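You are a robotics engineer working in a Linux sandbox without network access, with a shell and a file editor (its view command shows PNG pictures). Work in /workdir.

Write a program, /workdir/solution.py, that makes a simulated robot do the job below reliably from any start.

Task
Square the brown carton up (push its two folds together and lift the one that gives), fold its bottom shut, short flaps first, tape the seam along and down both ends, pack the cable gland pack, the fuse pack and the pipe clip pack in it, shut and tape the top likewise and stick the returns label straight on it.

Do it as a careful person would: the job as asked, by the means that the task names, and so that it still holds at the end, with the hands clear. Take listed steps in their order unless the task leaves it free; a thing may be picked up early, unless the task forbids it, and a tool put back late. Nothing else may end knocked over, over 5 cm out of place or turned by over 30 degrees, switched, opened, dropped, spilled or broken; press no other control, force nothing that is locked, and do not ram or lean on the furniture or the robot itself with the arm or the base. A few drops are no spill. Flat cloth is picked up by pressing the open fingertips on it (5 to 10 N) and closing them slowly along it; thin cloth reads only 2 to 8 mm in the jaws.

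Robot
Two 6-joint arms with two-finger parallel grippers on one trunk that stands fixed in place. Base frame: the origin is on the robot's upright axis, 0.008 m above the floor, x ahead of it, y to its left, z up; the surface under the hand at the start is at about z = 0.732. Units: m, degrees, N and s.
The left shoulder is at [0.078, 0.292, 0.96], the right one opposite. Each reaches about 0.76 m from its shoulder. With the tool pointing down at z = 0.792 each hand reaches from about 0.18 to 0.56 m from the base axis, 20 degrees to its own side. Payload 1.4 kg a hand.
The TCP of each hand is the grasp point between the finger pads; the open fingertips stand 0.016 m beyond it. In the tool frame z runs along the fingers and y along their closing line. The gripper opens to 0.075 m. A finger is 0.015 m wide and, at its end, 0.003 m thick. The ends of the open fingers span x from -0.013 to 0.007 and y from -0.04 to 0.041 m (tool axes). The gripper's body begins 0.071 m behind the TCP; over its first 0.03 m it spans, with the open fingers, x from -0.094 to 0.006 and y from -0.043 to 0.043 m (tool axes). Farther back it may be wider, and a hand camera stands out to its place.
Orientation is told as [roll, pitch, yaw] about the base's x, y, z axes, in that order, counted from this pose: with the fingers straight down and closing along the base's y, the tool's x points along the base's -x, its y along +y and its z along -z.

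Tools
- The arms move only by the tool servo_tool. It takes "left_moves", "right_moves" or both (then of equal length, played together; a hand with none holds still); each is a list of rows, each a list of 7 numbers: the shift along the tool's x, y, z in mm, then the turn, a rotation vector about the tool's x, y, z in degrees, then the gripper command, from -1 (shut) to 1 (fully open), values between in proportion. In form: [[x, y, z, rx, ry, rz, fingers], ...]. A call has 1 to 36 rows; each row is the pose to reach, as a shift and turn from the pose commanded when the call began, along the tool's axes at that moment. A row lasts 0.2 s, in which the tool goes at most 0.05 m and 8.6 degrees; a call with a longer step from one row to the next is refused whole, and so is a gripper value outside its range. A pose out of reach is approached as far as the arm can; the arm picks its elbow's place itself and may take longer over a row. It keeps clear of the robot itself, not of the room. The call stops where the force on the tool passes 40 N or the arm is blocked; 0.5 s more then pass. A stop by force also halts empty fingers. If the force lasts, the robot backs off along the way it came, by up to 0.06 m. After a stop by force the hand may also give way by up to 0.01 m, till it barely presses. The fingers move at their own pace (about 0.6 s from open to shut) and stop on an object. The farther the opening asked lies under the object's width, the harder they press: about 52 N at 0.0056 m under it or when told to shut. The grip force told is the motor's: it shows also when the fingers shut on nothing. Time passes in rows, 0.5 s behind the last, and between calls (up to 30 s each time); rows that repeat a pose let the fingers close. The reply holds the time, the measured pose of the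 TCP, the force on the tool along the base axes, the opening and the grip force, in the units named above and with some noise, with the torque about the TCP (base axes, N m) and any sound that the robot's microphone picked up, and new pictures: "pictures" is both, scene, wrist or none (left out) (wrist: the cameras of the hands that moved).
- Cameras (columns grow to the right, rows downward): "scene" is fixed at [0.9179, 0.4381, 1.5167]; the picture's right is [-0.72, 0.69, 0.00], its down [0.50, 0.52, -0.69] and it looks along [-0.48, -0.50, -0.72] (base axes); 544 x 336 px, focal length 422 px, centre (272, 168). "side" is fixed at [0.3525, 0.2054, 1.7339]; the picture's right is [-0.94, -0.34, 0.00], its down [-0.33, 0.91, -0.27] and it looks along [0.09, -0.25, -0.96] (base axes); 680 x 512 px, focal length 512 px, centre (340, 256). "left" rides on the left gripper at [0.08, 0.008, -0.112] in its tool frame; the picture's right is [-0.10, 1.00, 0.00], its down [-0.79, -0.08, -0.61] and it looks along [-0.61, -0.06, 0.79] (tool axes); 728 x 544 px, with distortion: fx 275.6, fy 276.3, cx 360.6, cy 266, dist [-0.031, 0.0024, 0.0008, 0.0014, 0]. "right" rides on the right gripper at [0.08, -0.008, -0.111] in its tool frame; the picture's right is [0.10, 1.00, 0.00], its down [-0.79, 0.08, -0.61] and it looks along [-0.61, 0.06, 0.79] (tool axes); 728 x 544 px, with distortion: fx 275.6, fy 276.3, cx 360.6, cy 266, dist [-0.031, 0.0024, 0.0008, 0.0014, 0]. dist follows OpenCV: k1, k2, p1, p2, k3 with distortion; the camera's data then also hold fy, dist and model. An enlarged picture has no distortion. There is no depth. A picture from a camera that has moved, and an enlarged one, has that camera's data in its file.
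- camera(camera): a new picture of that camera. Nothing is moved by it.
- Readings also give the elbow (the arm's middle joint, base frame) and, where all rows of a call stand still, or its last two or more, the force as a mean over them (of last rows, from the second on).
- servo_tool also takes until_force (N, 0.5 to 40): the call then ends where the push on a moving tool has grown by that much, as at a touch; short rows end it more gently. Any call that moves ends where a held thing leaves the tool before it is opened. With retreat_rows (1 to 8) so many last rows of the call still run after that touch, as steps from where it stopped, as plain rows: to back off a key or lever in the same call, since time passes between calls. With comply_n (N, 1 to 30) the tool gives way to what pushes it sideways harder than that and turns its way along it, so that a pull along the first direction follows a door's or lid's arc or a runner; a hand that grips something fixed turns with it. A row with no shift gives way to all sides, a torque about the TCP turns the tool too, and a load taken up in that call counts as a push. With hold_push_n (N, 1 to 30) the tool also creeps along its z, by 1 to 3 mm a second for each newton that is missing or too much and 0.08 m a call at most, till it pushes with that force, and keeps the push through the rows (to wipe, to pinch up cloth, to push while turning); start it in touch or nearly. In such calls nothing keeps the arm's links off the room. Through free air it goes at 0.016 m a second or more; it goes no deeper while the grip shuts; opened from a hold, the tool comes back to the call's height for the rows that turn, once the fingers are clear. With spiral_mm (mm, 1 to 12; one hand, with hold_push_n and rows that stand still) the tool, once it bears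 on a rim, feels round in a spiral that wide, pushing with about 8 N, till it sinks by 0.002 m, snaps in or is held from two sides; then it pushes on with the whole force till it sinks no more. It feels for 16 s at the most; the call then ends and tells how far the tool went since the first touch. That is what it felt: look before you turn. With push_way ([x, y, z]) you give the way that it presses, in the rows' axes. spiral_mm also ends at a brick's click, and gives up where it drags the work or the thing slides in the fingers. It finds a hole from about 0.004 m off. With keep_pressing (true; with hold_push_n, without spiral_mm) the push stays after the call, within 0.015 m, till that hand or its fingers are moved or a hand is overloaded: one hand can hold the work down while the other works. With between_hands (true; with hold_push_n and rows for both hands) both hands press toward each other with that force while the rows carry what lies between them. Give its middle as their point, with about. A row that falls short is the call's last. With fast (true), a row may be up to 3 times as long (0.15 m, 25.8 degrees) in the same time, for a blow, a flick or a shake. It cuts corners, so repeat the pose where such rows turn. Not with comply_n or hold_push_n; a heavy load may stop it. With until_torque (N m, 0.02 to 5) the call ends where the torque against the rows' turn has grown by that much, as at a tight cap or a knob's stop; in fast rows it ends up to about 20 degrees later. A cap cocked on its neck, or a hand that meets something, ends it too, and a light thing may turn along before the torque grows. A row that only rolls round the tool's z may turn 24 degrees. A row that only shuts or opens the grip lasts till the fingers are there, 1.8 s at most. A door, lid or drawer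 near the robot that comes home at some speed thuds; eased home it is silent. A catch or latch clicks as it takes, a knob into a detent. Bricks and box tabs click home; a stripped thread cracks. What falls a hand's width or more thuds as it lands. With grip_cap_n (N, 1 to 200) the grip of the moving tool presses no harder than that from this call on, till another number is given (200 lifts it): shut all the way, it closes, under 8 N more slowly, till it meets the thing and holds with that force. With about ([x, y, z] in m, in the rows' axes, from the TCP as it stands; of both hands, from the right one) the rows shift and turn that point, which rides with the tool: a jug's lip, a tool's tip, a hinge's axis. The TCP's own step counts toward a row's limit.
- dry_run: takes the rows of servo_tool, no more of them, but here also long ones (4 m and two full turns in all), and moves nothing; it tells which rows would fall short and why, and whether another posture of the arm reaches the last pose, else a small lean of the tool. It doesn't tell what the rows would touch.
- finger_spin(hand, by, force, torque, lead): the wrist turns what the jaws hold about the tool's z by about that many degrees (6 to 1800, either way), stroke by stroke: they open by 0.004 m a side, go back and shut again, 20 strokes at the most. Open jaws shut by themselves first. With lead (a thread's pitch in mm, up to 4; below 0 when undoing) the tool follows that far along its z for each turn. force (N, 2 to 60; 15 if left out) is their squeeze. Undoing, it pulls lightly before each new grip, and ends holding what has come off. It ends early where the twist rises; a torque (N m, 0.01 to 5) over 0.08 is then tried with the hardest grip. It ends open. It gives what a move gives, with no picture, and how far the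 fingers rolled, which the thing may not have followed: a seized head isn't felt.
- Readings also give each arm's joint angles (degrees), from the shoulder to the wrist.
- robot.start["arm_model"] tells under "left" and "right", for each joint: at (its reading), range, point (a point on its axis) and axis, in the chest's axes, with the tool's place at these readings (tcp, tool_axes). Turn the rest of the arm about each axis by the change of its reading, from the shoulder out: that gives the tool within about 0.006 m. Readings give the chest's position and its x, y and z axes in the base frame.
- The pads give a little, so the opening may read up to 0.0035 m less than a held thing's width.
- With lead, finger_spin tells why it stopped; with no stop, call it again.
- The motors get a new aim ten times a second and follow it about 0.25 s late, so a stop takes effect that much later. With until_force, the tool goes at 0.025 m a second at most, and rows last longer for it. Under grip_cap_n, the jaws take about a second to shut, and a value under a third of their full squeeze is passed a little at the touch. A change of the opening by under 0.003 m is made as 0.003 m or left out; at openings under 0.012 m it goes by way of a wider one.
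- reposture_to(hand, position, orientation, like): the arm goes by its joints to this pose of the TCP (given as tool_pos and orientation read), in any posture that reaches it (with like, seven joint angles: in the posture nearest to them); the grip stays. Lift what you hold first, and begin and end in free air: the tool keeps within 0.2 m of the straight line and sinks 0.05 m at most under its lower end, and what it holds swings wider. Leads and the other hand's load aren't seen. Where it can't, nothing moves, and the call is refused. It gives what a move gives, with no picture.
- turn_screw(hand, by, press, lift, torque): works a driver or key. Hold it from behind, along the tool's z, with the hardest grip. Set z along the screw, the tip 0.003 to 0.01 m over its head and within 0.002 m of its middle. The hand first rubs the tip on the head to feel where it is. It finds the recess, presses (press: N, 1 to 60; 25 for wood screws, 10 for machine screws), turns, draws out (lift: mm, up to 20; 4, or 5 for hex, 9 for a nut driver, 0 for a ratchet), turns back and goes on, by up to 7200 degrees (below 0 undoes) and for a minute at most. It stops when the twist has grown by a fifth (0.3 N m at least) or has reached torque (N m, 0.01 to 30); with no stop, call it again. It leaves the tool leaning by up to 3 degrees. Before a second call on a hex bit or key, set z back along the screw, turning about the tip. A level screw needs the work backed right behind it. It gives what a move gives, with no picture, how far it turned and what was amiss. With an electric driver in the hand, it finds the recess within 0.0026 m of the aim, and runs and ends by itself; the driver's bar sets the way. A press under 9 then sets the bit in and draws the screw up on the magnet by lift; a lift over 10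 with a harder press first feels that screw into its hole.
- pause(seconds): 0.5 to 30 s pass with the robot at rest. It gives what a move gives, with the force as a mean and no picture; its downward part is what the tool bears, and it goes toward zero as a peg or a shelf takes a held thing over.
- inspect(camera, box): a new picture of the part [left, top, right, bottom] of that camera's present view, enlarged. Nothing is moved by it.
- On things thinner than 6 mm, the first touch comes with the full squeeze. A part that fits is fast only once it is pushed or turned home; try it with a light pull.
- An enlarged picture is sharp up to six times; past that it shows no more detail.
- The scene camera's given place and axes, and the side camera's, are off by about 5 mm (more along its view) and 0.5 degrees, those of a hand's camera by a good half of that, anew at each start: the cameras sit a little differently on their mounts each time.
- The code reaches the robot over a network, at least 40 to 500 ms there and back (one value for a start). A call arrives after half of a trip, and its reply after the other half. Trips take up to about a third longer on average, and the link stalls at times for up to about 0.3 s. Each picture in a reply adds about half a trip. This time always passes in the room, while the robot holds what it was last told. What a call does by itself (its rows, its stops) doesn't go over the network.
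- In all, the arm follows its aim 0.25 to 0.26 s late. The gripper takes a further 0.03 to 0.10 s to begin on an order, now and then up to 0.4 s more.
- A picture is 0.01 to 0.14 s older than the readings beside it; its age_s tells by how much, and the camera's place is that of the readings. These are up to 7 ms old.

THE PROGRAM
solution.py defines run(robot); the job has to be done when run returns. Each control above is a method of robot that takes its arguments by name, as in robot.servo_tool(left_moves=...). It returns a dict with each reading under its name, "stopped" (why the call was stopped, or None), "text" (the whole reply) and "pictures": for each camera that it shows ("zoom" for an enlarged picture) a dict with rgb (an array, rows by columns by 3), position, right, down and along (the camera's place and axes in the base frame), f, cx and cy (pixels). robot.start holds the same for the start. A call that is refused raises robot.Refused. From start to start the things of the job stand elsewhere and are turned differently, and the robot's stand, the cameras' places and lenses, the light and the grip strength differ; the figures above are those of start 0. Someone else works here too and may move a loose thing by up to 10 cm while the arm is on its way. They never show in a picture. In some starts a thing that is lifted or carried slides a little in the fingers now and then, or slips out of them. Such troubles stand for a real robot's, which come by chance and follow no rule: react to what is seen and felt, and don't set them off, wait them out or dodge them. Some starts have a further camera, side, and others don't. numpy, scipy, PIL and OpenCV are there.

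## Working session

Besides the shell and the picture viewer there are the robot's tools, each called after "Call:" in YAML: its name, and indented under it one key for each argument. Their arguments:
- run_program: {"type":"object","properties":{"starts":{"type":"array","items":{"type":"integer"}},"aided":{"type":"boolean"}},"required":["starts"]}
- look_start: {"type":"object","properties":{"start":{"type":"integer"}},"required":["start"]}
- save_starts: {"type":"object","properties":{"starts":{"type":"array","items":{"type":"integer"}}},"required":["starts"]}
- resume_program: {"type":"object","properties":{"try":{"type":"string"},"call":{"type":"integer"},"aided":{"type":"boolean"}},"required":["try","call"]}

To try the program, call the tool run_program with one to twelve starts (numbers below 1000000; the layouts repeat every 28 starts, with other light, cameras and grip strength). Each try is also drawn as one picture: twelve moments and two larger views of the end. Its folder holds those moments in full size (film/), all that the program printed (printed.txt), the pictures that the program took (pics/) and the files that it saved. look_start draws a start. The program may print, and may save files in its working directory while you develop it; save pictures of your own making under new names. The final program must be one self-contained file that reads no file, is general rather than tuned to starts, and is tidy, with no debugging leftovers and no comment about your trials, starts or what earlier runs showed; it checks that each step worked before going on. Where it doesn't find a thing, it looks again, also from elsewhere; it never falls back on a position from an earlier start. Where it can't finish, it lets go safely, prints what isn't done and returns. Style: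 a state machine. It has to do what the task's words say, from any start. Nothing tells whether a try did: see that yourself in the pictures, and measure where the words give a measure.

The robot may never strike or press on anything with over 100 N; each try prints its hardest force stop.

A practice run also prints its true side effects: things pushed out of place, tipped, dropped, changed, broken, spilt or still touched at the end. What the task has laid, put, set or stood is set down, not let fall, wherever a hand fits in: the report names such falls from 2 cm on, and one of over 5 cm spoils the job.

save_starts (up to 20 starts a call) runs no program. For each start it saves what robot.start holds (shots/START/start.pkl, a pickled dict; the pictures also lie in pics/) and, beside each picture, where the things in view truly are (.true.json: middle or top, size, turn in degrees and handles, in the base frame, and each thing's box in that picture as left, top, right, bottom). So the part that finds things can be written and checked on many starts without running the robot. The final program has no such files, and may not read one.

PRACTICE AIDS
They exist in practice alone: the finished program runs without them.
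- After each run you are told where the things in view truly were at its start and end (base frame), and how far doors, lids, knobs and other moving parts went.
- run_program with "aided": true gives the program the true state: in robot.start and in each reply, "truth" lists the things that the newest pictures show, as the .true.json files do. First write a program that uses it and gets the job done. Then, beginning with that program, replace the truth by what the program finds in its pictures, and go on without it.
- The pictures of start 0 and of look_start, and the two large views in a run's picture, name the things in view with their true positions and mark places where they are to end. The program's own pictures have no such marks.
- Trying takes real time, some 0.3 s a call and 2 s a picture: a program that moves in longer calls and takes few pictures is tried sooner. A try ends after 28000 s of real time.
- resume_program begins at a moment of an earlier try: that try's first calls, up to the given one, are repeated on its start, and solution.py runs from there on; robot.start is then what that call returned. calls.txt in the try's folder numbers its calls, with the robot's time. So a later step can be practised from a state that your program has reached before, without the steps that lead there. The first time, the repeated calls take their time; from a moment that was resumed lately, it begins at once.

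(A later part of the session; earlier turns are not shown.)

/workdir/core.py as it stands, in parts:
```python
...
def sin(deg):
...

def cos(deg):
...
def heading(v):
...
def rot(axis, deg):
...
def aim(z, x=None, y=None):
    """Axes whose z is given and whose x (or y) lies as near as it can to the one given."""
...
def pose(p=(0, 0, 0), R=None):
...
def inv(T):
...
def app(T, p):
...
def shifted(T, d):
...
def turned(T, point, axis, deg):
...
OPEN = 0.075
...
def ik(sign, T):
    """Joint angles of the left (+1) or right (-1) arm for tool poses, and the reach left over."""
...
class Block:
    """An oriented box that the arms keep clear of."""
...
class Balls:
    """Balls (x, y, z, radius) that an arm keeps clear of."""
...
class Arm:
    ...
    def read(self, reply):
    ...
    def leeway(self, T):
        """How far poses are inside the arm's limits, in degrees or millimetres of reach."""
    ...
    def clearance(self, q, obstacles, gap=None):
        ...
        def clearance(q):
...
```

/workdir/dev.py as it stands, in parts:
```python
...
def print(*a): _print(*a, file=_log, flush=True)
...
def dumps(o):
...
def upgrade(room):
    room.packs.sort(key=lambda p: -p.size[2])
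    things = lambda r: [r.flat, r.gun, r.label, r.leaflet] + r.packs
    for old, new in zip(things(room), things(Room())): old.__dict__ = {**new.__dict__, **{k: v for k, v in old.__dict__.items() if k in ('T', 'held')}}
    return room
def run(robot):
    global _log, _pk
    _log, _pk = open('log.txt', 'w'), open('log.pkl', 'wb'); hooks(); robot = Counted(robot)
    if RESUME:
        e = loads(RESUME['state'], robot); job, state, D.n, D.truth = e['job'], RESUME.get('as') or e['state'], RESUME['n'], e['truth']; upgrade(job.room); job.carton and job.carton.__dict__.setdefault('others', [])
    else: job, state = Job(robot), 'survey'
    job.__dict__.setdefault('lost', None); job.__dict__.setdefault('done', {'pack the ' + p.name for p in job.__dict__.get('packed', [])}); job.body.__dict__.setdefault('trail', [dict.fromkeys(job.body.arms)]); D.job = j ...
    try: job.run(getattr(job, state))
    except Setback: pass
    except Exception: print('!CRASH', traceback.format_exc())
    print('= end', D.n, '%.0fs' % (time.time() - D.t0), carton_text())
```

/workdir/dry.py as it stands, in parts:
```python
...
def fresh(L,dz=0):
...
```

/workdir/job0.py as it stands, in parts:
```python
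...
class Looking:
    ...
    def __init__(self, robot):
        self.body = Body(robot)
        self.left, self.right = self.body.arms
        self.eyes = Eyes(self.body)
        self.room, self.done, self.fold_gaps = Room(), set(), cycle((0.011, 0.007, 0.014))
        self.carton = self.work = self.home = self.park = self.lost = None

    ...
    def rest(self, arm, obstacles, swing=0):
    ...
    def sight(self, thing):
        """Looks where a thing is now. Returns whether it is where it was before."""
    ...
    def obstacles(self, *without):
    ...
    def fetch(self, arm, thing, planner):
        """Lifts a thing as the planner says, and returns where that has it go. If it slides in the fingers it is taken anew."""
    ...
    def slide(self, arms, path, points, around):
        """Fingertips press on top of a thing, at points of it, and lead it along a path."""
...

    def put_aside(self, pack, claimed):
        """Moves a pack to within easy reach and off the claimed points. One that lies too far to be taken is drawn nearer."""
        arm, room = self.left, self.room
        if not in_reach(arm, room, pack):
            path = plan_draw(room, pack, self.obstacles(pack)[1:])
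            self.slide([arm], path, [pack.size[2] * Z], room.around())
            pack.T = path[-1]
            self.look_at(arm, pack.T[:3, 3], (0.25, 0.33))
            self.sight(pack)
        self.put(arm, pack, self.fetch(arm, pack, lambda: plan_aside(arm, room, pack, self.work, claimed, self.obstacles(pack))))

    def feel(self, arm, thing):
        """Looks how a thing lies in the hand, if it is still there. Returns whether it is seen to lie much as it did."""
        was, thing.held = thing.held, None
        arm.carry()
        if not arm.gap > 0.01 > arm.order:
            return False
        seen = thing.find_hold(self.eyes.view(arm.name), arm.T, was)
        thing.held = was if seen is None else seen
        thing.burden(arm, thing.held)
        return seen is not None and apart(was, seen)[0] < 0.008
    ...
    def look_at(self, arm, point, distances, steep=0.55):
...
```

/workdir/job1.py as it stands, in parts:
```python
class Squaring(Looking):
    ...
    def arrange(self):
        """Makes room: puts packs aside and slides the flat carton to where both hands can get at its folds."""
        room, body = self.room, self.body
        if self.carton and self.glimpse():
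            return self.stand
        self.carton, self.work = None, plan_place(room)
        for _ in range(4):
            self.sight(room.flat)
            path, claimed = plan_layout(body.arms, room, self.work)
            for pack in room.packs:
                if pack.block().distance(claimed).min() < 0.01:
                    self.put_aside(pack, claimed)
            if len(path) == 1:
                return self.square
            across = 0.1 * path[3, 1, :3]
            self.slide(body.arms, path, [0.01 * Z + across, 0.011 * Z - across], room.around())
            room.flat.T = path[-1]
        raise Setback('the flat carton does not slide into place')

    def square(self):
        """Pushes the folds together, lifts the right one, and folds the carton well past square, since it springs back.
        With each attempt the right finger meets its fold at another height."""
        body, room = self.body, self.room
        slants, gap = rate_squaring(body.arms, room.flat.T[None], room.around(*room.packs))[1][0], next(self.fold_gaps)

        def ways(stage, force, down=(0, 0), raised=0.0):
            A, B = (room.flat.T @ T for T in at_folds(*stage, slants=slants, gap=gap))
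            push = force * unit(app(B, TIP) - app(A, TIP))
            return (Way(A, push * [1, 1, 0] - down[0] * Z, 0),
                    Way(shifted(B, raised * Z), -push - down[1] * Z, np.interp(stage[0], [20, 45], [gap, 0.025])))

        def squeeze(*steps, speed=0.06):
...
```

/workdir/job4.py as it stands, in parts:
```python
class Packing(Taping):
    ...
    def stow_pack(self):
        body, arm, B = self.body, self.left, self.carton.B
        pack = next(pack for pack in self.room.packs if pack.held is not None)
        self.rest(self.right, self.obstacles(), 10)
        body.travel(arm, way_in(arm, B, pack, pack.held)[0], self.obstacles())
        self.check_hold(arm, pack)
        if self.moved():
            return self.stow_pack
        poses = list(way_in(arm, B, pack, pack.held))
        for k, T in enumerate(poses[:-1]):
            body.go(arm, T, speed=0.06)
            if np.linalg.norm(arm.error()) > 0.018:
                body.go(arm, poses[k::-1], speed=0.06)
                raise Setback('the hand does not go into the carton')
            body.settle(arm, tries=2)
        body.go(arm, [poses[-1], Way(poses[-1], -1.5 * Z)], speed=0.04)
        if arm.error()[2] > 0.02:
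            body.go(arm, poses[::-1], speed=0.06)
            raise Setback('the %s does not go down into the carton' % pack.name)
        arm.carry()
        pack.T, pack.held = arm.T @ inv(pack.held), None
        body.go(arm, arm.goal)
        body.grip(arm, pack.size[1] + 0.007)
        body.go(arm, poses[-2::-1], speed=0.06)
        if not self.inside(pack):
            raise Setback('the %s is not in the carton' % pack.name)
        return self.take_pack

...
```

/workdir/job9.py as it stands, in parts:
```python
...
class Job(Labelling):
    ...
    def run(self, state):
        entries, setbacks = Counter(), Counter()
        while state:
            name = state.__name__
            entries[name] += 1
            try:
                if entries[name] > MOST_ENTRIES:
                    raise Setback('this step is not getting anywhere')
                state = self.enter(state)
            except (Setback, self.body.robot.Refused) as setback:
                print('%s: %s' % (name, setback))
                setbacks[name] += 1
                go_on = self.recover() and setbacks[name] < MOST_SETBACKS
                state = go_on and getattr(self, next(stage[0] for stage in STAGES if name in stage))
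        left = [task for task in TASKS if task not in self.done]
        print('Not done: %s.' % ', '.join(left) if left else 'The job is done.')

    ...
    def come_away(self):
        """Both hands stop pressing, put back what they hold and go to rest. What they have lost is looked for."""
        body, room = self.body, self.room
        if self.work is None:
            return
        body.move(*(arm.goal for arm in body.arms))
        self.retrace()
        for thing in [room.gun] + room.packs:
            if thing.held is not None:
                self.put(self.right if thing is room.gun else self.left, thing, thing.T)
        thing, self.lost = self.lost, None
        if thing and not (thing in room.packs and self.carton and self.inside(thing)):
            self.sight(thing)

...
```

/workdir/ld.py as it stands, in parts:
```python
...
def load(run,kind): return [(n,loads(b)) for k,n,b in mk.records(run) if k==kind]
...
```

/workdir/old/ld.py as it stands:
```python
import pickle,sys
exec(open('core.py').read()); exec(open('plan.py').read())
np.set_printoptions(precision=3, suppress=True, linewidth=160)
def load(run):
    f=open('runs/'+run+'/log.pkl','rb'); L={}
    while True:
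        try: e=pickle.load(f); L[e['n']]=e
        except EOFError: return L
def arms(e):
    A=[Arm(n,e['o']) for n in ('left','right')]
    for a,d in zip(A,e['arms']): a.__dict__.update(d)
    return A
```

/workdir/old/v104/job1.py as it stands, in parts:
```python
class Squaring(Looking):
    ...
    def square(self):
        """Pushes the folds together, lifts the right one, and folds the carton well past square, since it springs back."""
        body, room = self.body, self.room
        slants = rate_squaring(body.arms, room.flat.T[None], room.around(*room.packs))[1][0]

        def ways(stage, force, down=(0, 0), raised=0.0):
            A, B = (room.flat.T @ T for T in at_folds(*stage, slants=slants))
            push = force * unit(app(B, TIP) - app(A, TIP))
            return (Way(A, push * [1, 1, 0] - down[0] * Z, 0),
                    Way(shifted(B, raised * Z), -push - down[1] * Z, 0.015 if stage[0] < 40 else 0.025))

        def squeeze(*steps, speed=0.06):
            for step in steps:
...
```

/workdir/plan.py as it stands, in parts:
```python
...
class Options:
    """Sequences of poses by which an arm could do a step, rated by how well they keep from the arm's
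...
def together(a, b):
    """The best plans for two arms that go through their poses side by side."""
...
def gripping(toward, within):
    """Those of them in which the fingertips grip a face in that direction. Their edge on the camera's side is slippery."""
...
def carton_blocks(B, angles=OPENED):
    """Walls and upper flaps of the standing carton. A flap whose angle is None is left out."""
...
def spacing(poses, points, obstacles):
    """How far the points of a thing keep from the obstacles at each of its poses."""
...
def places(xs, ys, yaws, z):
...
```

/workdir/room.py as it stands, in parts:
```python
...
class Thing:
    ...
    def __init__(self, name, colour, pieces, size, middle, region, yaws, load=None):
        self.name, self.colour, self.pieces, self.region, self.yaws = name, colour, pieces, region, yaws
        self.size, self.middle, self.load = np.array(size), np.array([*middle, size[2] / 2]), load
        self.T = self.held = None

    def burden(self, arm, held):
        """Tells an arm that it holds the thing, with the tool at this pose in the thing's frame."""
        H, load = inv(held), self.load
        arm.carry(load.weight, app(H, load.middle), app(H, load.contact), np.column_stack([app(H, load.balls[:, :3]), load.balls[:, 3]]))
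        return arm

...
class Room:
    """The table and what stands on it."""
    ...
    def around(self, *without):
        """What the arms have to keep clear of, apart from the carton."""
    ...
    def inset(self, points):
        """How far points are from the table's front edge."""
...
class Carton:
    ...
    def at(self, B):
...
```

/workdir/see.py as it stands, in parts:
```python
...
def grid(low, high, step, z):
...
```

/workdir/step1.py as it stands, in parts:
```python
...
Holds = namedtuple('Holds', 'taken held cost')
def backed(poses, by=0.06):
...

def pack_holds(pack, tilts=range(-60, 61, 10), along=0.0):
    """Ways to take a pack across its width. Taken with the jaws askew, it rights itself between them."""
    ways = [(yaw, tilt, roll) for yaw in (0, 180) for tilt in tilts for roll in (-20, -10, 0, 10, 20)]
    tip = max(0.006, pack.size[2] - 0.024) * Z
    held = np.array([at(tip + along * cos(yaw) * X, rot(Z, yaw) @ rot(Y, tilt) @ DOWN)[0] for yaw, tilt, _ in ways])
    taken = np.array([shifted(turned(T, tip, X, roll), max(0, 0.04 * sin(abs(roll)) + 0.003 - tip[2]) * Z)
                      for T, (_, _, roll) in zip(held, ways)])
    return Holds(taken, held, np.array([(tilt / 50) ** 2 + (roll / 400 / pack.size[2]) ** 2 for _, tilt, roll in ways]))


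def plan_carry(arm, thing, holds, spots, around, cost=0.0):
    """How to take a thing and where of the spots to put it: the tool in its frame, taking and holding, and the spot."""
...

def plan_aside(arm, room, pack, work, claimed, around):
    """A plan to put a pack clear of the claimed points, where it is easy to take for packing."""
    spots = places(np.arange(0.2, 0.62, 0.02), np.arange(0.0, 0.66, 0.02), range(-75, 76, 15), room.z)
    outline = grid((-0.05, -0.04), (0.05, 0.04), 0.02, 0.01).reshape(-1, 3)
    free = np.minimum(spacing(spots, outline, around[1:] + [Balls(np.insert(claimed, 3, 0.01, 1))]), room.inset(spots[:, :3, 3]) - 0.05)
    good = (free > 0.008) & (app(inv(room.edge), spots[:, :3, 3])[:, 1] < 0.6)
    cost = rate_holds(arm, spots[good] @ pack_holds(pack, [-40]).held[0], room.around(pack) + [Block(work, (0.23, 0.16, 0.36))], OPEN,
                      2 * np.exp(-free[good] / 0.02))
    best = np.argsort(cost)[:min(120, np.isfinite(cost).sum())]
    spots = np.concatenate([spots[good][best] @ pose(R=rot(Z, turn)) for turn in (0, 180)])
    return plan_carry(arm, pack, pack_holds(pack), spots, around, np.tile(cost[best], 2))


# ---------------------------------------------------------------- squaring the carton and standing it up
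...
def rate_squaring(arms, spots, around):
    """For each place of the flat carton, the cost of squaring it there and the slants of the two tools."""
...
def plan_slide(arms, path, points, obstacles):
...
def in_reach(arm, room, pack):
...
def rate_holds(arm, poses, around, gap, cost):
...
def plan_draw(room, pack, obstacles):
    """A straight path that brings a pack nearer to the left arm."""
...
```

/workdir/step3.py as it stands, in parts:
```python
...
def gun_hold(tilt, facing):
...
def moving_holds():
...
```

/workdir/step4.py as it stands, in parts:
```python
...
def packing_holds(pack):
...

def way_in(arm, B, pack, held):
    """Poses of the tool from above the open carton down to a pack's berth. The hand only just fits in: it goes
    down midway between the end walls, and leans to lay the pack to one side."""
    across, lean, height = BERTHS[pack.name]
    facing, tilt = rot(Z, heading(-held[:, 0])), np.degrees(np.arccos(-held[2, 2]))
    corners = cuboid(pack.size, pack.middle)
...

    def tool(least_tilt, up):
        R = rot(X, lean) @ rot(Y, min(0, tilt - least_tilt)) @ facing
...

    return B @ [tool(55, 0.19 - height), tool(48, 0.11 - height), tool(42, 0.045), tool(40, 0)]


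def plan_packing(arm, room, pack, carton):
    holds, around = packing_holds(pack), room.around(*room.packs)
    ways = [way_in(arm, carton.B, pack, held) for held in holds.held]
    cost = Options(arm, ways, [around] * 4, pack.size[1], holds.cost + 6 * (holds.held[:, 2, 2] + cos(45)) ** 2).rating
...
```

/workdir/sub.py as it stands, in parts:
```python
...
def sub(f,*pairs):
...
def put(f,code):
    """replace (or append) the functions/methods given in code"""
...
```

```bash
cd /workdir && cat > t1.py <<'E'
import sys; sys.argv=sys.argv[:1]
exec(open('dry.py').read())
src=open('step4.py').read(); src=src[src.index('def way_in'):src.index('def plan_packing')].replace('return B @ [tool(55, 0.19 - height), tool(48, 0.11 - height), tool(42, 0.045), tool(40, 0)]','return lambda t,u: B @ tool(t,u)').replace('def way_in','def wi')
exec(src)
job=fresh(27); arm=job.left
for P in ((.505,-.12),(.435,-.09)):
  B=pose((*P,.789),rot(Z,-46)); pack=job.room.packs[1]; held=packing_holds(pack).held[0]; pack.burden(arm,held)
  for up in (.19,.15,.11,.08,.045,0):
    print(up,[ '%d: %.0f %.0f'%(t,arm.leeway(T[None])[0],1000*arm.clearance(ik(1,T)[0],carton_blocks(B),.05)) for t in (50,53,56,60,65) for T in [wi(arm,B,pack,held)(t,up)]])
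E
python3 t1.py; grep -n "def clearance" -A12 core.py; grep -n "def leeway" -A8 core.py
```

```text
0.19 ['50: -22 36', '53: -11 35', '56: 1 38', '60: 15 37', '65: 34 30']
0.15 ['50: -9 11', '53: 2 4', '56: 13 6', '60: 27 10', '65: 45 10']
0.11 ['50: 0 2', '53: 11 2', '56: 22 3', '60: 36 4', '65: 53 5']
0.08 ['50: 6 2', '53: 17 2', '56: 27 3', '60: 41 4', '65: 57 5']
0.045 ['50: 10 2', '53: 21 2', '56: 31 3', '60: 44 4', '65: 57 5']
0 ['50: 12 2', '53: 22 -2', '56: 32 -10', '60: 45 -18', '65: 51 -20']
0.19 ['50: 44 30', '53: 56 34', '56: 67 38', '60: 77 37', '65: 84 30']
0.15 ['50: 59 2', '53: 70 4', '56: 77 6', '60: 80 10', '65: 76 10']
0.11 ['50: 70 2', '53: 73 2', '56: 75 3', '60: 77 4', '65: 69 5']
0.08 ['50: 69 2', '53: 71 2', '56: 72 3', '60: 73 4', '65: 63 5']
0.045 ['50: 65 2', '53: 67 2', '56: 68 3', '60: 67 4', '65: 58 5']
0 ['50: 60 2', '53: 61 -3', '56: 62 -10', '60: 61 -18', '65: 51 -20']
266:    def clearance(self, q, obstacles, gap=None):
267-        balls = self.balls(q, gap)
268-        return np.min([(o.distance(balls[..., :3]) - balls[..., 3]).min(-1) for o in obstacles], 0)
269-
270-    def route(self, T, obstacles, other, gap, margin=0.025):
271-        """Poses that lead the arm to T past the obstacles and the other arm when joined in joint space, or None.
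272-        The robot itself judges its arms as they are commanded."""
273-        obstacles, judged = obstacles + [Balls(other.balls(other.q))], TRUNK + [Balls(other.balls(ik(other.sign, other.command)[0]))]
274-
275:        def clearance(q):
276-            return np.minimum(self.clearance(q, obstacles, gap), self.clearance(q - self.offset, judged, gap))
277-
278-        ends = np.array([ik(self.sign, self.goal)[0], ik(self.sign, T)[0]])
279-        room = np.minimum(clearance(ends) - 0.003, margin)
280-
281-        def free(a, b):
282-            q = np.linspace(a, b, int(np.abs(b - a).max() / 2.5) + 2)
283-            need = np.minimum((room + 0.0006 * np.abs(q[:, None] - ends).max(-1)).min(1), margin)
284-            return (clearance(q) >= need).all()
285-
286-        if free(*ends):
287-            return [T]
239:    def leeway(self, T):
240-        """How far poses are inside the arm's limits, in degrees or millimetres of reach."""
241-        q, slack = ik(self.sign, T)
242-        return np.minimum(np.minimum(q - self.offset - JOINT_LOW, JOINT_HIGH + self.offset - q).min(-1), slack * 1000)
243-
244-    def halted(self):
245-        self.command, self.goal = self.told, self.T
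246-        self.force, self.lead, self.trim = np.zeros(3), np.zeros(6), np.zeros(6)
247-
```

```bash
cd /workdir && cat > e.py <<'E'
from sub import *
sub('step4.py','tool(55, 0.19 - height), tool(48, 0.11 - height)','tool(60, 0.19 - height), tool(53, 0.11 - height)','def way_in(arm, B,','def way_in(B,','way_in(arm, carton.B','way_in(carton.B')
s=open('job4.py').read().replace('way_in(arm, B','way_in(B'); open('job4.py','w').write(s)
put('step1.py','''def plan_aside(arm, room, pack, work, claimed, around):
    """A plan to put a pack clear of the claimed points, where it is easy to take for packing."""
    spots = places(np.arange(0.2, 0.74, 0.02), np.arange(0.0, 0.66, 0.02), range(-75, 76, 15), room.z)
    outline = grid((-0.05, -0.04), (0.05, 0.04), 0.02, 0.01).reshape(-1, 3)
    free = np.minimum(spacing(spots, outline, around[1:] + [Balls(np.insert(claimed, 3, 0.01, 1))]), room.inset(spots[:, :3, 3]) - 0.05)
    good = (free > 0.008) & (app(inv(room.edge), spots[:, :3, 3])[:, 1] < 0.68)
    holds, later = pack_holds(pack, (-40, -50, -60), rolls=[0]), room.around(pack) + [Block(work, (0.23, 0.16, 0.36))]
    cost = rate_holds(arm, (spots[good][:, None] @ holds.held[:3]).reshape(-1, 4, 4), later, OPEN,
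                      np.add.outer(2 * np.exp(-free[good] / 0.02), [0, 0.4, 2]).ravel()).reshape(-1, 3).min(1)
    best = np.argsort(cost)[:min(120, np.isfinite(cost).sum())]
    spots = np.concatenate([spots[good][best] @ pose(R=rot(Z, turn)) for turn in (0, 180)])
    return plan_carry(arm, pack, pack_holds(pack), spots, around, np.tile(cost[best], 2))
''')
sub('step1.py','along=0.0):','along=0.0, rolls=(-20, -10, 0, 10, 20)):','for roll in (-20, -10, 0, 10, 20)]','for roll in rolls]')
E
python3 e.py; ./da 57,66,294,27; sed -n 130,142p room.py; python3 - <<'E'
import json,glob
t=json.load(open(glob.glob('/workdir/shots/85/pics/*scene*.true.json')[0]))
print([ (x['name'],x.get('centre'),x.get('size')) for x in (t if isinstance(t,list) else t['things']) if 'flap' not in x['name'] and 'wall' not in x['name']])
E
```

```text
57 arrange the left arm cannot reach put_aside>slide>plan_slide 2s slide1;66 arrange the left arm cannot reach slide>plan_slide 2s slide2;294 ;27 asidep2 slide1 asidef2;
            best = max(best, (score.max(), lines[0, score.argmax(), 0], turn))
        self.edge = pose(middle, rot(Z, best[2])) @ pose(best[1] * X)

    def inset(self, points):
        """How far points are from the table's front edge."""
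        return app(inv(self.edge), points)[..., 0]


class Carton:
    """The opened carton: its frame, the angle at its corners and the angles of its upper and lower flaps. From
    being lifted until it is seen again, there are other poses in which it may have come to rest."""

    def __init__(self, B, corner=90.0, upper=OPENED, lower=OPENED):
[('brown carton', [0.42, -0.215, 0.752], [0.22, 0.101, 0.004]), ('cable gland pack', [0.51, -0.009, 0.77], [0.1, 0.054, 0.04]), ('brown carton inside', None, [0.208, 0.138]), ('fuse pack', [0.67, -0.187, 0.76], [0.078, 0.054, 0.02]), ('pipe clip pack', [0.605, 0.134, 0.769], [0.095, 0.05, 0.038]), ('returns label', [0.684, -0.005, 0.825], [0.076, 0.114, 0.0]), ('blue tape gun', [0.245, -0.59, 0.779], [0.307, 0.125, 0.058]), ('leaflet', [0.697, -0.413, 0.882], [0.42, 0.193, 0.265])]
```

```bash
cd /workdir && grep -n "slide(\|\.held is not None\|burden(" job*.py step*.py | cut -c1-170; cat > e.py <<'E'
from sub import *
put('step1.py','''def plan_slide(arms, path, choices, obstacles):
    """Each arm has a choice of points to press on, the best one first."""
    R, off = gripping(-Z, 61)
    options = [Options(arm, np.concatenate([at([app(T, point) for T in path] + [app(path[0], point + 0.03 * Z)], R) for point in points]),
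                       [obstacles] * (len(path) + 1), 0, np.add.outer(range(len(points)), 2 * off).ravel())
               for arm, points in zip(arms, choices)]
    return [plan._replace(poses=plan.poses[:-1]) for plan in (together(*options) if len(arms) == 2 else [options[0].best()])]
''')
put('step1.py','''def plan_aside(arm, packer, room, pack, work, claimed, around):
    """A plan for an arm to put a pack clear of the claimed points, where it is easy to take for packing."""
    spots = places(np.arange(0.2, 0.74, 0.02), np.arange(-0.06, 0.66 if arm is packer else 0.1, 0.02), range(-75, 76, 15), room.z)
    outline = grid((-0.05, -0.04), (0.05, 0.04), 0.02, 0.01).reshape(-1, 3)
    free = np.minimum(spacing(spots, outline, around[1:] + claimed), room.inset(spots[:, :3, 3]) - 0.05)
    good = (free > 0.008) & (app(inv(room.edge), spots[:, :3, 3])[:, 1] < 0.68)
    holds, later = pack_holds(pack, (-40, -50, -60), rolls=[0]), room.around(pack) + [Block(work, (0.23, 0.16, 0.36))] * (arm is packer)
    cost = rate_holds(packer, (spots[good][:, None] @ holds.held[:3]).reshape(-1, 4, 4), later, OPEN,
                      np.add.outer(2 * np.exp(-free[good] / 0.02), [0, 0.4, 2]).ravel()).reshape(-1, 3).min(1)
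    best = np.argsort(cost)[:min(120, np.isfinite(cost).sum())]
    spots = np.concatenate([spots[good][best] @ pose(R=rot(Z, turn)) for turn in (0, 180)])
    return plan_carry(arm, pack, pack_holds(pack), spots, around, np.tile(cost[best], 2))
'''.replace('claimed points','claimed space'))
put('job0.py','''    def put_aside(self, pack, claimed):
        """Moves a pack to within easy reach of the left hand and off the claimed points. One that lies too far for
        that hand is first handed over by the right one, or drawn nearer."""
        room = self.room

        def carry(arm, claim):
            self.put(arm, pack, self.fetch(arm, pack, lambda: plan_aside(arm, self.left, room, pack, self.work, claim, self.obstacles(pack))))

        if not in_reach(self.left, room, pack):
            if in_reach(self.right, room, pack):
                carry(self.right, [])
                self.rest(self.right, self.obstacles())
            else:
                path = plan_draw(room, pack, self.obstacles(pack)[1:])
                self.slide([self.left], path, [[pack.size[2] * Z]], room.around())
                pack.T = path[-1]
                self.look_at(self.left, pack.T[:3, 3], (0.25, 0.33))
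                self.sight(pack)
        carry(self.left, [Balls(np.insert(claimed, 3, 0.01, 1))])
''')
sub('job1.py','''            across = 0.1 * path[3, 1, :3]
            self.slide(body.arms, path, [0.01 * Z + across, 0.011 * Z - across], room.around())''','''            choices = [(0, 0.1, 0.01), (-0.04, 0.15, 0.01), (-0.09, 0.16, 0.01)], [(0, -0.1, 0.011)]
            self.slide(body.arms, path, [points @ path[3, :3, :3] for points in choices], room.around())''')
sub('job9.py','self.put(self.right if thing is room.gun else self.left, thing, thing.T)','self.put(thing.holder, thing, thing.T)')
sub('room.py','self.T = self.held = None','self.T = self.held = self.holder = None','H, load = inv(held), self.load','H, load, self.holder = inv(held), self.load, arm')
sub('dev.py',"('T', 'held')","('T', 'held', 'holder')","job.__dict__.setdefault('lost', None);","job.__dict__.setdefault('lost', None); job.__dict__.setdefault('fold_gaps', cycle((0.011, 0.007, 0.014)));")
E
python3 e.py; ./da 57,66
```

```text
job0.py:170:                    body.go(thing.burden(arm, held), shifted(T, 0.018 * Z), speed=0.08)
job0.py:173:                    if thing.held is not None:
job0.py:199:    def slide(self, arms, path, points, around):
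job0.py:202:        plans = dict(zip(arms, plan_slide(arms, path, points, around)))
job0.py:215:            self.slide([arm], path, [pack.size[2] * Z], room.around())
job0.py:229:        thing.burden(arm, thing.held)
job1.py:21:            self.slide(body.arms, path, [0.01 * Z + across, 0.011 * Z - across], room.around())
job3.py:63:            gun.burden(self.right, gun.held)
job3.py:110:        if self.room.gun.held is not None:
job4.py:34:        pack = next(pack for pack in self.room.packs if pack.held is not None)
job5.py:8:        if label.held is not None:
job5.py:55:            if k == 1 and label.held is not None:
job9.py:53:            if thing.held is not None:
step1.py:153:def plan_slide(arms, path, points, obstacles):
step3.py:45:    balls = gun.burden(copy(arm), WORKING_HOLD).balls(ik(arm.sign, poses)[0], GUN.width)
57 ;66 turn_gun the right arm cannot reach fetch>plan_park>plan_carry>rate_holds 4s ;
```

```bash
cd /workdir && python3 - <<'E'
from sub import *
sub('job9.py','self.put(thing.holder,','self.put(getattr(self, thing.holder),')
sub('room.py','self.load, arm\n','self.load, arm.name\n')
E
cat step3.py job3.py
```

```text
# ---------------------------------------------------------------- the tape gun

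ON_WALL, ON_TOP = 0.1255, 0.064                             # the roller's axis in the carton's frame
LEG, SEAM = (0, 0.02, 0.038), np.linspace(0.1, -0.1, 11)     # where it presses the tape on
RUBS = ((0, 0.002, 4.5), (0, 0.003, 5.5), (3, 0.002, 5.5), (-6, 0.002, 5.5), (9, 0, 7), (-12, 0, 7), (6, 0.005, 8))


def gun_hold(tilt, facing):
    return pose([-0.085, -0.02, 0.02], aim(sin(tilt) * X - cos(tilt) * Z, y=-facing * Y))


WORKING_HOLD = gun_hold(20, 1)


def moving_holds():
    ways = [(tilt, roll) for tilt in range(-20, 51, 10) for roll in (-16, -8, 0, 8, 16)]
    held = np.array([gun_hold(tilt, -1) for tilt, _ in ways])
    return Holds(np.array([turned(T, T[:3, 3], X, roll) for T, (_, roll) in zip(held, ways)]), held,
                 np.array([((tilt - 15) / 40) ** 2 + (roll / 10) ** 2 for tilt, roll in ways]))


def gun_at(B, x, z, pitch):
    """The gun with its roller at a place in the plane of the seam and its handle leading to the left."""
    return B @ at(x * X + z * Z, aim(-Y, x=cos(45 - pitch) * X - sin(45 - pitch) * Z), ROLLER)[0]


def plan_park(arm, room, work):
    """A plan to lay the gun beside the carton, turned so that the arm can take it in the working hold."""
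    spots = places(np.arange(0.26, 0.62, 0.02), np.arange(-0.68, -0.3, 0.02), range(10, 91, 10), room.z)
    around = room.around(room.gun) + [Block(work, (0.3, 0.2, 0.5))]
    outline = np.vstack([disc(0.055, (0, 0.009, 0.02)), ROLLER, HANDLE])
    inset = np.array([room.inset(app(T, [(0, 0, 0), ROLLER, (-0.1, -0.02, 0)])).min() for T in spots])
    cost = (np.exp((0.03 - spacing(spots, outline, around[1:])) / 0.02) + np.exp((0.03 - inset) / 0.015)
            + np.exp((-0.55 - app(inv(room.edge), spots[:, :3, 3])[:, 1]) / 0.02))
    cost = rate_holds(arm, spots @ WORKING_HOLD, around, GUN.gap, cost + np.exp((20 - arm.leeway(spots @ WORKING_HOLD)) / 8))
    best = np.argsort(cost)[:150]
    return plan_carry(arm, room.gun, moving_holds(), spots[best], around, cost[best])


def gun_balls(arm, gun, B, stations):
    """The balls of the arm with the gun at some stations of its run, and those of the arm alone."""
    poses = np.array([gun_at(B, *station) @ WORKING_HOLD for station in stations])
    balls = gun.burden(copy(arm), WORKING_HOLD).balls(ik(arm.sign, poses)[0], GUN.width)
    first, bare = 2 * len(FINGER_BALLS) + len(HAND_BALLS), balls.copy()
    bare[:, first:first + len(GUN.balls)] = bare[:, :1]
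    return np.reshape([balls, bare], (2, -1, 4))


def plan_steady(arms, gun, B, around):
    """A left fingertip holds the carton down while the roller presses on its left end. The nearer to the middle, the
    less the carton turns, but the robot also keeps the arms apart as they are commanded. Returns the pose and the force."""
    R, off = gripping(-Z, 51)
    spots = np.array([(x, y, 0.0525) for x in (-0.09, -0.07, -0.05, -0.03) for y in (0.03, 0.045, 0.06)])
    poses, cost = at(app(B, spots), R).reshape(-1, 4, 4), np.add.outer(2 * off, 25 * spots[:, 1] - 15 * spots[:, 0]).ravel()
    other = gun_balls(arms[1], gun, B, [(-0.133, 0.042, 5), (-ON_WALL, 0, 5)])
    for force, margin in ((17, 0.018), (13, 0.014), (11, 0.004)):
        with suppress(Setback):
            options = Options(arms[0], np.stack([poses, arms[0].pressing(poses, -force * Z)], 1),
                              [around + carton_blocks(B, SHUT), []], 0, cost, 1000)
            return options.best(other + [[[0, 0, 0, 0.004]], [[0, 0, 0, margin]]]).poses[0], force
    raise Setback('there is no room to hold the carton')


def plan_cut(arm, gun, B, around, other):
    """The gun is drawn on from the end of its run, to wherever there is room."""
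    ways = [(y, z, pitch) for y in (-1, -0.5, 0) for z in (0, 0.5) for pitch in (5, -10, -25)]
    poses = [[shifted(gun_at(B, -ON_WALL, 0, pitch), 0.135 * B[:3, :3] @ unit([-1, y, z])) @ gun.held] for y, z, pitch in ways]
    return Options(arm, poses, [around], arm.gap, np.array([z - y / 2 for y, z, _ in ways])).best(other.balls(other.q)[None])


def plan_return(arm, gun, home, around):
    steps = places((-0.015, 0, 0.015), (-0.015, 0, 0.015), (-10, 0, 10), 0)
    spots = home @ pose(gun.middle) @ steps @ pose(-gun.middle)
    cost = [np.dot(apart(T, pose()), [60, 0.08]) for T in steps] + np.exp((0.04 - spacing(spots, GUN.balls[:, :3], around[1:])) / 0.01)
    return plan_carry(arm, gun, moving_holds(), spots, around, cost)


class Taping(Folding):
    """Taping the seam of whichever end is up."""

    def turn_gun(self):
        """The wrist cannot take the gun in the working hold as it lies, so it is first laid down turned."""
        gun = self.room.gun
        self.park = self.fetch(self.right, gun, lambda: plan_park(self.right, self.room, self.work))
        self.home = gun.T if self.home is None else self.home
        self.put(self.right, gun, self.park)
        return self.fold_short_flaps

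    def take_gun(self):
        self.centre((1, 3))
        self.fetch(self.right, self.room.gun, lambda: (WORKING_HOLD, WORKING_HOLD, None))
        return self.cover

    def cover(self):
        """The left hand shuts both long flaps and stays on them."""
        body, arm, gun, B = self.body, self.left, self.room.gun, self.locate((1, 3))
        R = plan_cover(arm, B, self.room.around(), gun_balls(self.right, gun, B, [(SEAM[2], ON_TOP, -35)])[:1]).poses[0, :3, :3]
        body.travel(arm, shifted(covering(B, R, 45).T, 0.05 * Z), self.obstacles(), OPEN)
        if self.moved():
            return self.cover
        body.go(arm, covering(B, R, 40), speed=0.08)
        body.settle(arm, tries=1)
        force = 0
        for angle in (52, 60, 68, 76, 84, 90):
            body.go(arm, covering(B, R, angle, force + 2.5), speed=0.06, rest=1)
            force = min(20, arm.resistance(-Z))
        body.go(arm, covering(B, R, 90, 25), speed=0.06, rest=1)
        if not -0.035 < arm.error()[2] < 0.004:
            raise Setback('the long flaps do not shut')
        self.carton.upper = SHUT
        self.glimpse()
        return self.start_tape

    def roll(self, stations, pitch, force=0.0, toward=None):
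        """Leads the roller through stations (x, z) of the carton's frame, pressing toward a direction of that frame.
        If the left hand is on the carton it pushes against that. Returns whether tape was heard to come off the roll."""
        B, (left, right), heard = self.carton.B, self.body.arms, ''
        normals = [] if toward is None else [B[:3, :3] @ toward]
        push = force * sum(normals, 0 * Z)
        brace = Way(left.goal, [*(-0.6 * push[:2]), left.force[2]]) if left.force.any() else None
        for x, z in stations:
            right.correct(normals)
            self.body.move(brace, Way(gun_at(B, x, z, pitch) @ self.room.gun.held, push), speed=0.03)
            heard += self.body.heard
            if right.gap < 0.01:
                self.check_hold(right, self.room.gun)
            if np.linalg.norm(right.error()) > 0.025:
                raise Setback('the roller is off the seam')
        return 'rip' in heard

    def stick(self, stations, pitch, toward):
        """Rolls the tape on. Where none comes off the roll, the gun is swung a little to either side and pressed harder."""
        gun, missed, ahead = self.room.gun, 0, unit(np.subtract(stations[1], stations[0]))

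        def swing(station, angle):
            eased = self.roll([station], pitch, 0, toward)
            gun.held = gun.held @ pose(R=rot(Y, angle))
            gun.burden(self.right, gun.held)
            return self.roll([station], pitch, 0, toward) or eased

        for station in stations:
            for angle, lead, force in RUBS:
                if angle and swing(station, angle) or self.roll([station + lead * ahead], pitch, force, toward):
                    missed = 0
                    break
            else:
                missed += 1
            if missed > 1:
                raise Setback('the tape does not stick')

    def start_tape(self):
        """Tapes up the right end and as far along the seam as the left hand leaves room."""
        self.body.travel(self.right, gun_at(self.carton.B, 0.16, 0, -35) @ self.room.gun.held, self.obstacles())
        self.check_hold(self.right, self.room.gun)
        self.roll([(0.14, 0), (0.134, 0)], -35)
        self.stick([(ON_WALL, z) for z in LEG], -35, -X)
        self.roll([(ON_WALL, 0.043)], -35, 3, -X)
        self.roll([(ON_WALL, 0.05)], -35, 1.5, -X)
        self.roll([(0.128, 0.06), (0.127, 0.069), (0.118, 0.072), (0.102, 0.069)], -35)
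        self.stick([(x, ON_TOP) for x in SEAM[:3]], -35, -Z)
        self.withdraw(self.left)
        return self.finish_tape

    def finish_tape(self):
        """Tapes the rest of the seam and down the left end, and draws the gun away until the tape parts."""
        body, (left, right), gun, B = self.body, self.body.arms, self.room.gun, self.locate()
        self.stick([(x, ON_TOP) for x in SEAM[3:]], -18, -Z)
        self.roll([(-0.103, ON_TOP)], -18, 3, -Z)
        self.roll([(-0.108, ON_TOP)], -18, 1.5, -Z)
        self.roll([(-0.114, 0.07)], -12)
        self.roll([(-0.126, 0.069)], -4)
        self.roll([(-0.133, 0.06), (-0.133, 0.042)], 5)
        steady, force = plan_steady(body.arms, gun, B, self.room.around())
        body.travel(left, backed(steady, 0.03), self.obstacles(), 0)
        body.go(left, [steady, Way(steady, -force / 2 * Z), Way(steady, -force * Z)], speed=0.04)
        self.stick([(-ON_WALL, z) for z in LEG[::-1]], 5, X)
        self.roll([(-ON_WALL, 0), (-0.15, 0)], 5)
        body.go(right, plan_cut(right, gun, B, self.obstacles(), left).poses[-1], speed=0.04)
        if 'snap' not in body.heard:
            raise Setback('the tape has not parted')
        self.done.add('tape the ' + self.carton.upper_end())
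        return self.park_gun

    def park_gun(self):
        if self.room.gun.held is not None:
            self.withdraw(self.left)
            self.put(self.right, self.room.gun, self.park)
        return self.return_gun if self.carton.upper_end() == 'top' else self.turn_over

    def return_gun(self):
        gun = self.room.gun
        self.put(self.right, gun, self.fetch(self.right, gun, lambda: plan_return(self.right, gun, self.home, self.obstacles(gun))))
        distance, angle = apart(*(T @ pose(gun.middle) for T in (gun.T, self.home)))
        if distance > 0.035 or angle > 20:
            return self.return_gun
        self.done.add('put the tape gun back')
        return self.take_label
```

```bash
cd /workdir && cat > t1.py <<'E'
import sys; sys.argv=sys.argv[:1]
exec(open('dry.py').read())
for L in (66,27,290,55):
  job=fresh(L); arm=job.right; G=job.room.gun.T; print(L,G[:2,3],heading(G[:,0]), np.linalg.norm(app(G,(-.085,-.02,0))[:2]-[.078,-.292]))
  for x in (0,-.03,-.06):
    print(x,[ (t,[int(arm.leeway(np.array([G@T,backed(G@T)])).min()) for r in (-16,0,16) for H in [shifted(gun_hold(t,-1),x*X)] for T in [turned(H,H[:3,3],X,r)]]) for t in (30,40,50,60,70)])
E
python3 t1.py; sed -n 1,12p lay2.py | cut -c1-200; ls runs | tail -12
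```

```text
66 [ 0.696 -0.702] 6.0173820162817435 0.6921317716568999
0 [(30, [-61, -106, -155]), (40, [-36, -78, -124]), (50, [-14, -52, -92]), (60, [1, -29, -62]), (70, [10, -12, -36])]
-0.03 [(30, [-40, -87, -137]), (40, [-16, -60, -107]), (50, [4, -35, -77]), (60, [19, -12, -47]), (70, [28, 4, -21])]
-0.06 [(30, [-20, -69, -121]), (40, [2, -42, -91]), (50, [22, -18, -62]), (60, [36, 2, -33]), (70, [36, 19, -7])]
27 [ 0.523 -0.643] -6.71673025019115 0.5084955571437265
0 [(30, [70, 60, 37]), (40, [60, 60, 49]), (50, [51, 52, 42]), (60, [46, 45, 35]), (70, [28, 37, 30])]
-0.03 [(30, [64, 62, 40]), (40, [54, 59, 48]), (50, [46, 50, 40]), (60, [41, 42, 33]), (70, [27, 34, 27])]
-0.06 [(30, [57, 64, 41]), (40, [48, 57, 47]), (50, [41, 48, 39]), (60, [37, 39, 31]), (70, [25, 31, 24])]
290 [ 0.686 -0.603] 5.891941607801794 0.6254320774135093
0 [(30, [3, -35, -78]), (40, [32, -4, -44]), (50, [52, 23, -11]), (60, [52, 46, 18]), (70, [47, 40, 33])]
-0.03 [(30, [27, -13, -58]), (40, [54, 16, -25]), (50, [56, 44, 6]), (60, [53, 45, 36]), (70, [45, 38, 31])]
-0.06 [(30, [50, 7, -39]), (40, [59, 36, -7]), (50, [60, 50, 24]), (60, [51, 42, 34]), (70, [42, 35, 29])]
55 [ 0.475 -0.631] -6.5837062127077095 0.467582719699178
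0 [(30, [59, 64, 42]), (40, [49, 58, 47]), (50, [42, 49, 40]), (60, [37, 41, 32]), (70, [25, 32, 26])]
-0.03 [(30, [53, 65, 43]), (40, [44, 56, 46]), (50, [37, 47, 38]), (60, [33, 38, 30]), (70, [23, 29, 23])]
-0.06 [(30, [47, 64, 43]), (40, [39, 55, 46]), (50, [34, 45, 37]), (60, [30, 35, 28]), (70, [23, 25, 20])]
exec(open('ld.py').read()); import tr,copy as cp
L=loads(open('lay_old.pkl','rb').read())
def moved(b,D):
    r=loads(dumps(b)); r.edge=D@r.edge
    for t in [r.flat,r.gun,r.label,r.leaflet]+r.packs: t.T=D@t.T
    return r
for s in [v[1] for k in range(28) for v in tr.variants(k) if v[1]>27]:
    b=L[s%28]; T=tr.tr(s); T=T if 'brown carton' in T else state('104_start%d'%s,'arrange')['truth']; D=place(exact(T),b.z)@inv(b.flat.T); a=heading(D[:,0]); L[s]=r=moved(b,D)
    P=np.array([t.T[:2,3] for t in [r.flat,r.gun,r.label]+r.packs])
    print(s,round(a),fmt(np.linalg.solve(np.eye(2)-D[:2,:2],D[:2,3]) if abs(a)>5 else D[:2,3],1000),'mean',fmt(P.mean(0),100),'edge %.0f/%.0f'%(-100*r.inset([0,0,0]),heading(r.edge[:,0])),'gun',fmt(r.
print(' '.join('%d:%s e%.0f/%.0f'%(s,fmt(np.mean([t.T[:2,3] for t in [r.flat,r.gun,r.label]+r.packs],0),100),-100*r.inset([0,0,0]),heading(r.edge[:,0])) for s,r in L.items() if s<28))
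open('lay.pkl','wb').write(dumps(L))
104_start65
104_start66
104_start67
104_start68
104_start69
104_start70
104_start71
104_start72
105_start72
106_start72
107_start72
108_start72
```

```bash
cd /workdir && python3 - <<'E'
from sub import *
put('step3.py','''def gun_hold(tilt, facing, back=0.0):
    return pose([-0.085 - back, -0.02, 0.02], aim(sin(tilt) * X - cos(tilt) * Z, y=-facing * Y))
''')
put('step3.py','''def moving_holds():
    ways = [(tilt, roll, back) for tilt in range(-20, 61, 10) for roll in (-16, -8, 0, 8, 16) for back in (0, 0.03) if tilt > 40 or not back]
    held = np.array([gun_hold(tilt, -1, back) for tilt, _, back in ways])
    return Holds(np.array([turned(T, T[:3, 3], X, roll) for T, (_, roll, _) in zip(held, ways)]), held,
                 np.array([((tilt - 15) / 40) ** 2 + (roll / 10) ** 2 + 60 * back for tilt, roll, back in ways]))
''')
E
./da all
```

```text
0 ;1 ;2 ;3 ;4 ;5 ;6 ;7 ;8 st0:4.6 ;9 ;10 ;11 ;12 ;13 ;14 ;15 ;16 ;17 ;18 ;19 ;20 ;21 ;22 ;23 ;24 ;25 ;26 ;27 asidep2 slide1 asidef2;31 ;55 asidef2 slide1;57 ;66 return_gun the right arm cannot reach fetch>plan_return>plan_carry>rate_holds 8s ;69 asidep2;71 st0:3.7 ;90 ;290 ;294 ;304 ;
```

```bash
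cd /workdir && python3 - <<'E'
from sub import *
sub('step3.py','''    steps = places((-0.015, 0, 0.015), (-0.015, 0, 0.015), (-10, 0, 10), 0)''','''    steps = places((-0.028, -0.014, 0, 0.014), (-0.014, 0, 0.014), (-18, -9, 0, 9), 0)''')
sub('job3.py','distance > 0.035 or angle > 20','distance > 0.04 or angle > 25')
E
./da 66,290,27; python3 mk.py; python3 -W ignore -c "
import pickle,itertools; print(len(pickle.dumps(itertools.cycle((1,2)))))"; sed -n 1,30p core.py | grep import
```

```text
66 ;290 ;27 asidep2 slide1 asidef2;
77
import re
from collections import Counter, namedtuple
from contextlib import suppress
from copy import copy
from itertools import cycle
import cv2
import numpy as np
from scipy.optimize import least_squares
from scipy.spatial.distance import cdist
from scipy.spatial.transform import Rotation
```

```bash
cd /workdir && python3 - <<'E'
from sub import *
sub('job0.py',"self.room, self.done, self.fold_gaps = Room(), set(), cycle((0.011, 0.007, 0.014))","self.room, self.done, self.setbacks = Room(), set(), Counter()")
sub('job1.py',"        slants, gap = rate_squaring(body.arms, room.flat.T[None], room.around(*room.packs))[1][0], next(self.fold_gaps)","        slants = rate_squaring(body.arms, room.flat.T[None], room.around(*room.packs))[1][0]\n        gap = (0.011, 0.007, 0.014)[self.setbacks['square'] % 3]")
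sub('job9.py',"entries, setbacks = Counter(), Counter()","entries, setbacks = Counter(), self.setbacks")
sub('dev.py',"job.__dict__.setdefault('fold_gaps', cycle((0.011, 0.007, 0.014)));","job.setbacks = Counter();")
sub('dry.py',"job.__dict__.setdefault('lost', None);","job.__dict__.setdefault('lost', None); job.setbacks=Counter();")
E
./da 22; python3 mk.py; cat sm
```

```text
22 ;
#!/usr/bin/env python3
"""sm RUN[_start] [n]: states and the first n events of each start"""
import sys,glob,re
for f in sorted(glob.glob('runs/'+sys.argv[1].replace('_','_start')+'*/log.txt')):
    out=[]; st=''; k=0; N=int((sys.argv[2:] or [4])[0]); last=''
    for l in open(f):
        w=l.split()
        if l.startswith('= end'): out.append('END in %s %s'%(last,' '.join(w[2:4])))
        elif l[0]=='=': st=last='%s@%s'%(w[2],w[1])
        elif l[0]=='!' and 'snap' not in l or re.match(r'\w*Error',l):
            k+=1
            if k<=N or 'Error' in l: out.append((st+' ' if st else '')+re.sub(r"; the commanded.*|stopped in |'|:\d{3,4}",'',l.strip())[:130]); st=''
    print(f.split('start')[1].split('/')[0]+': '+' | '.join(out),'(%d events)'%k)
```

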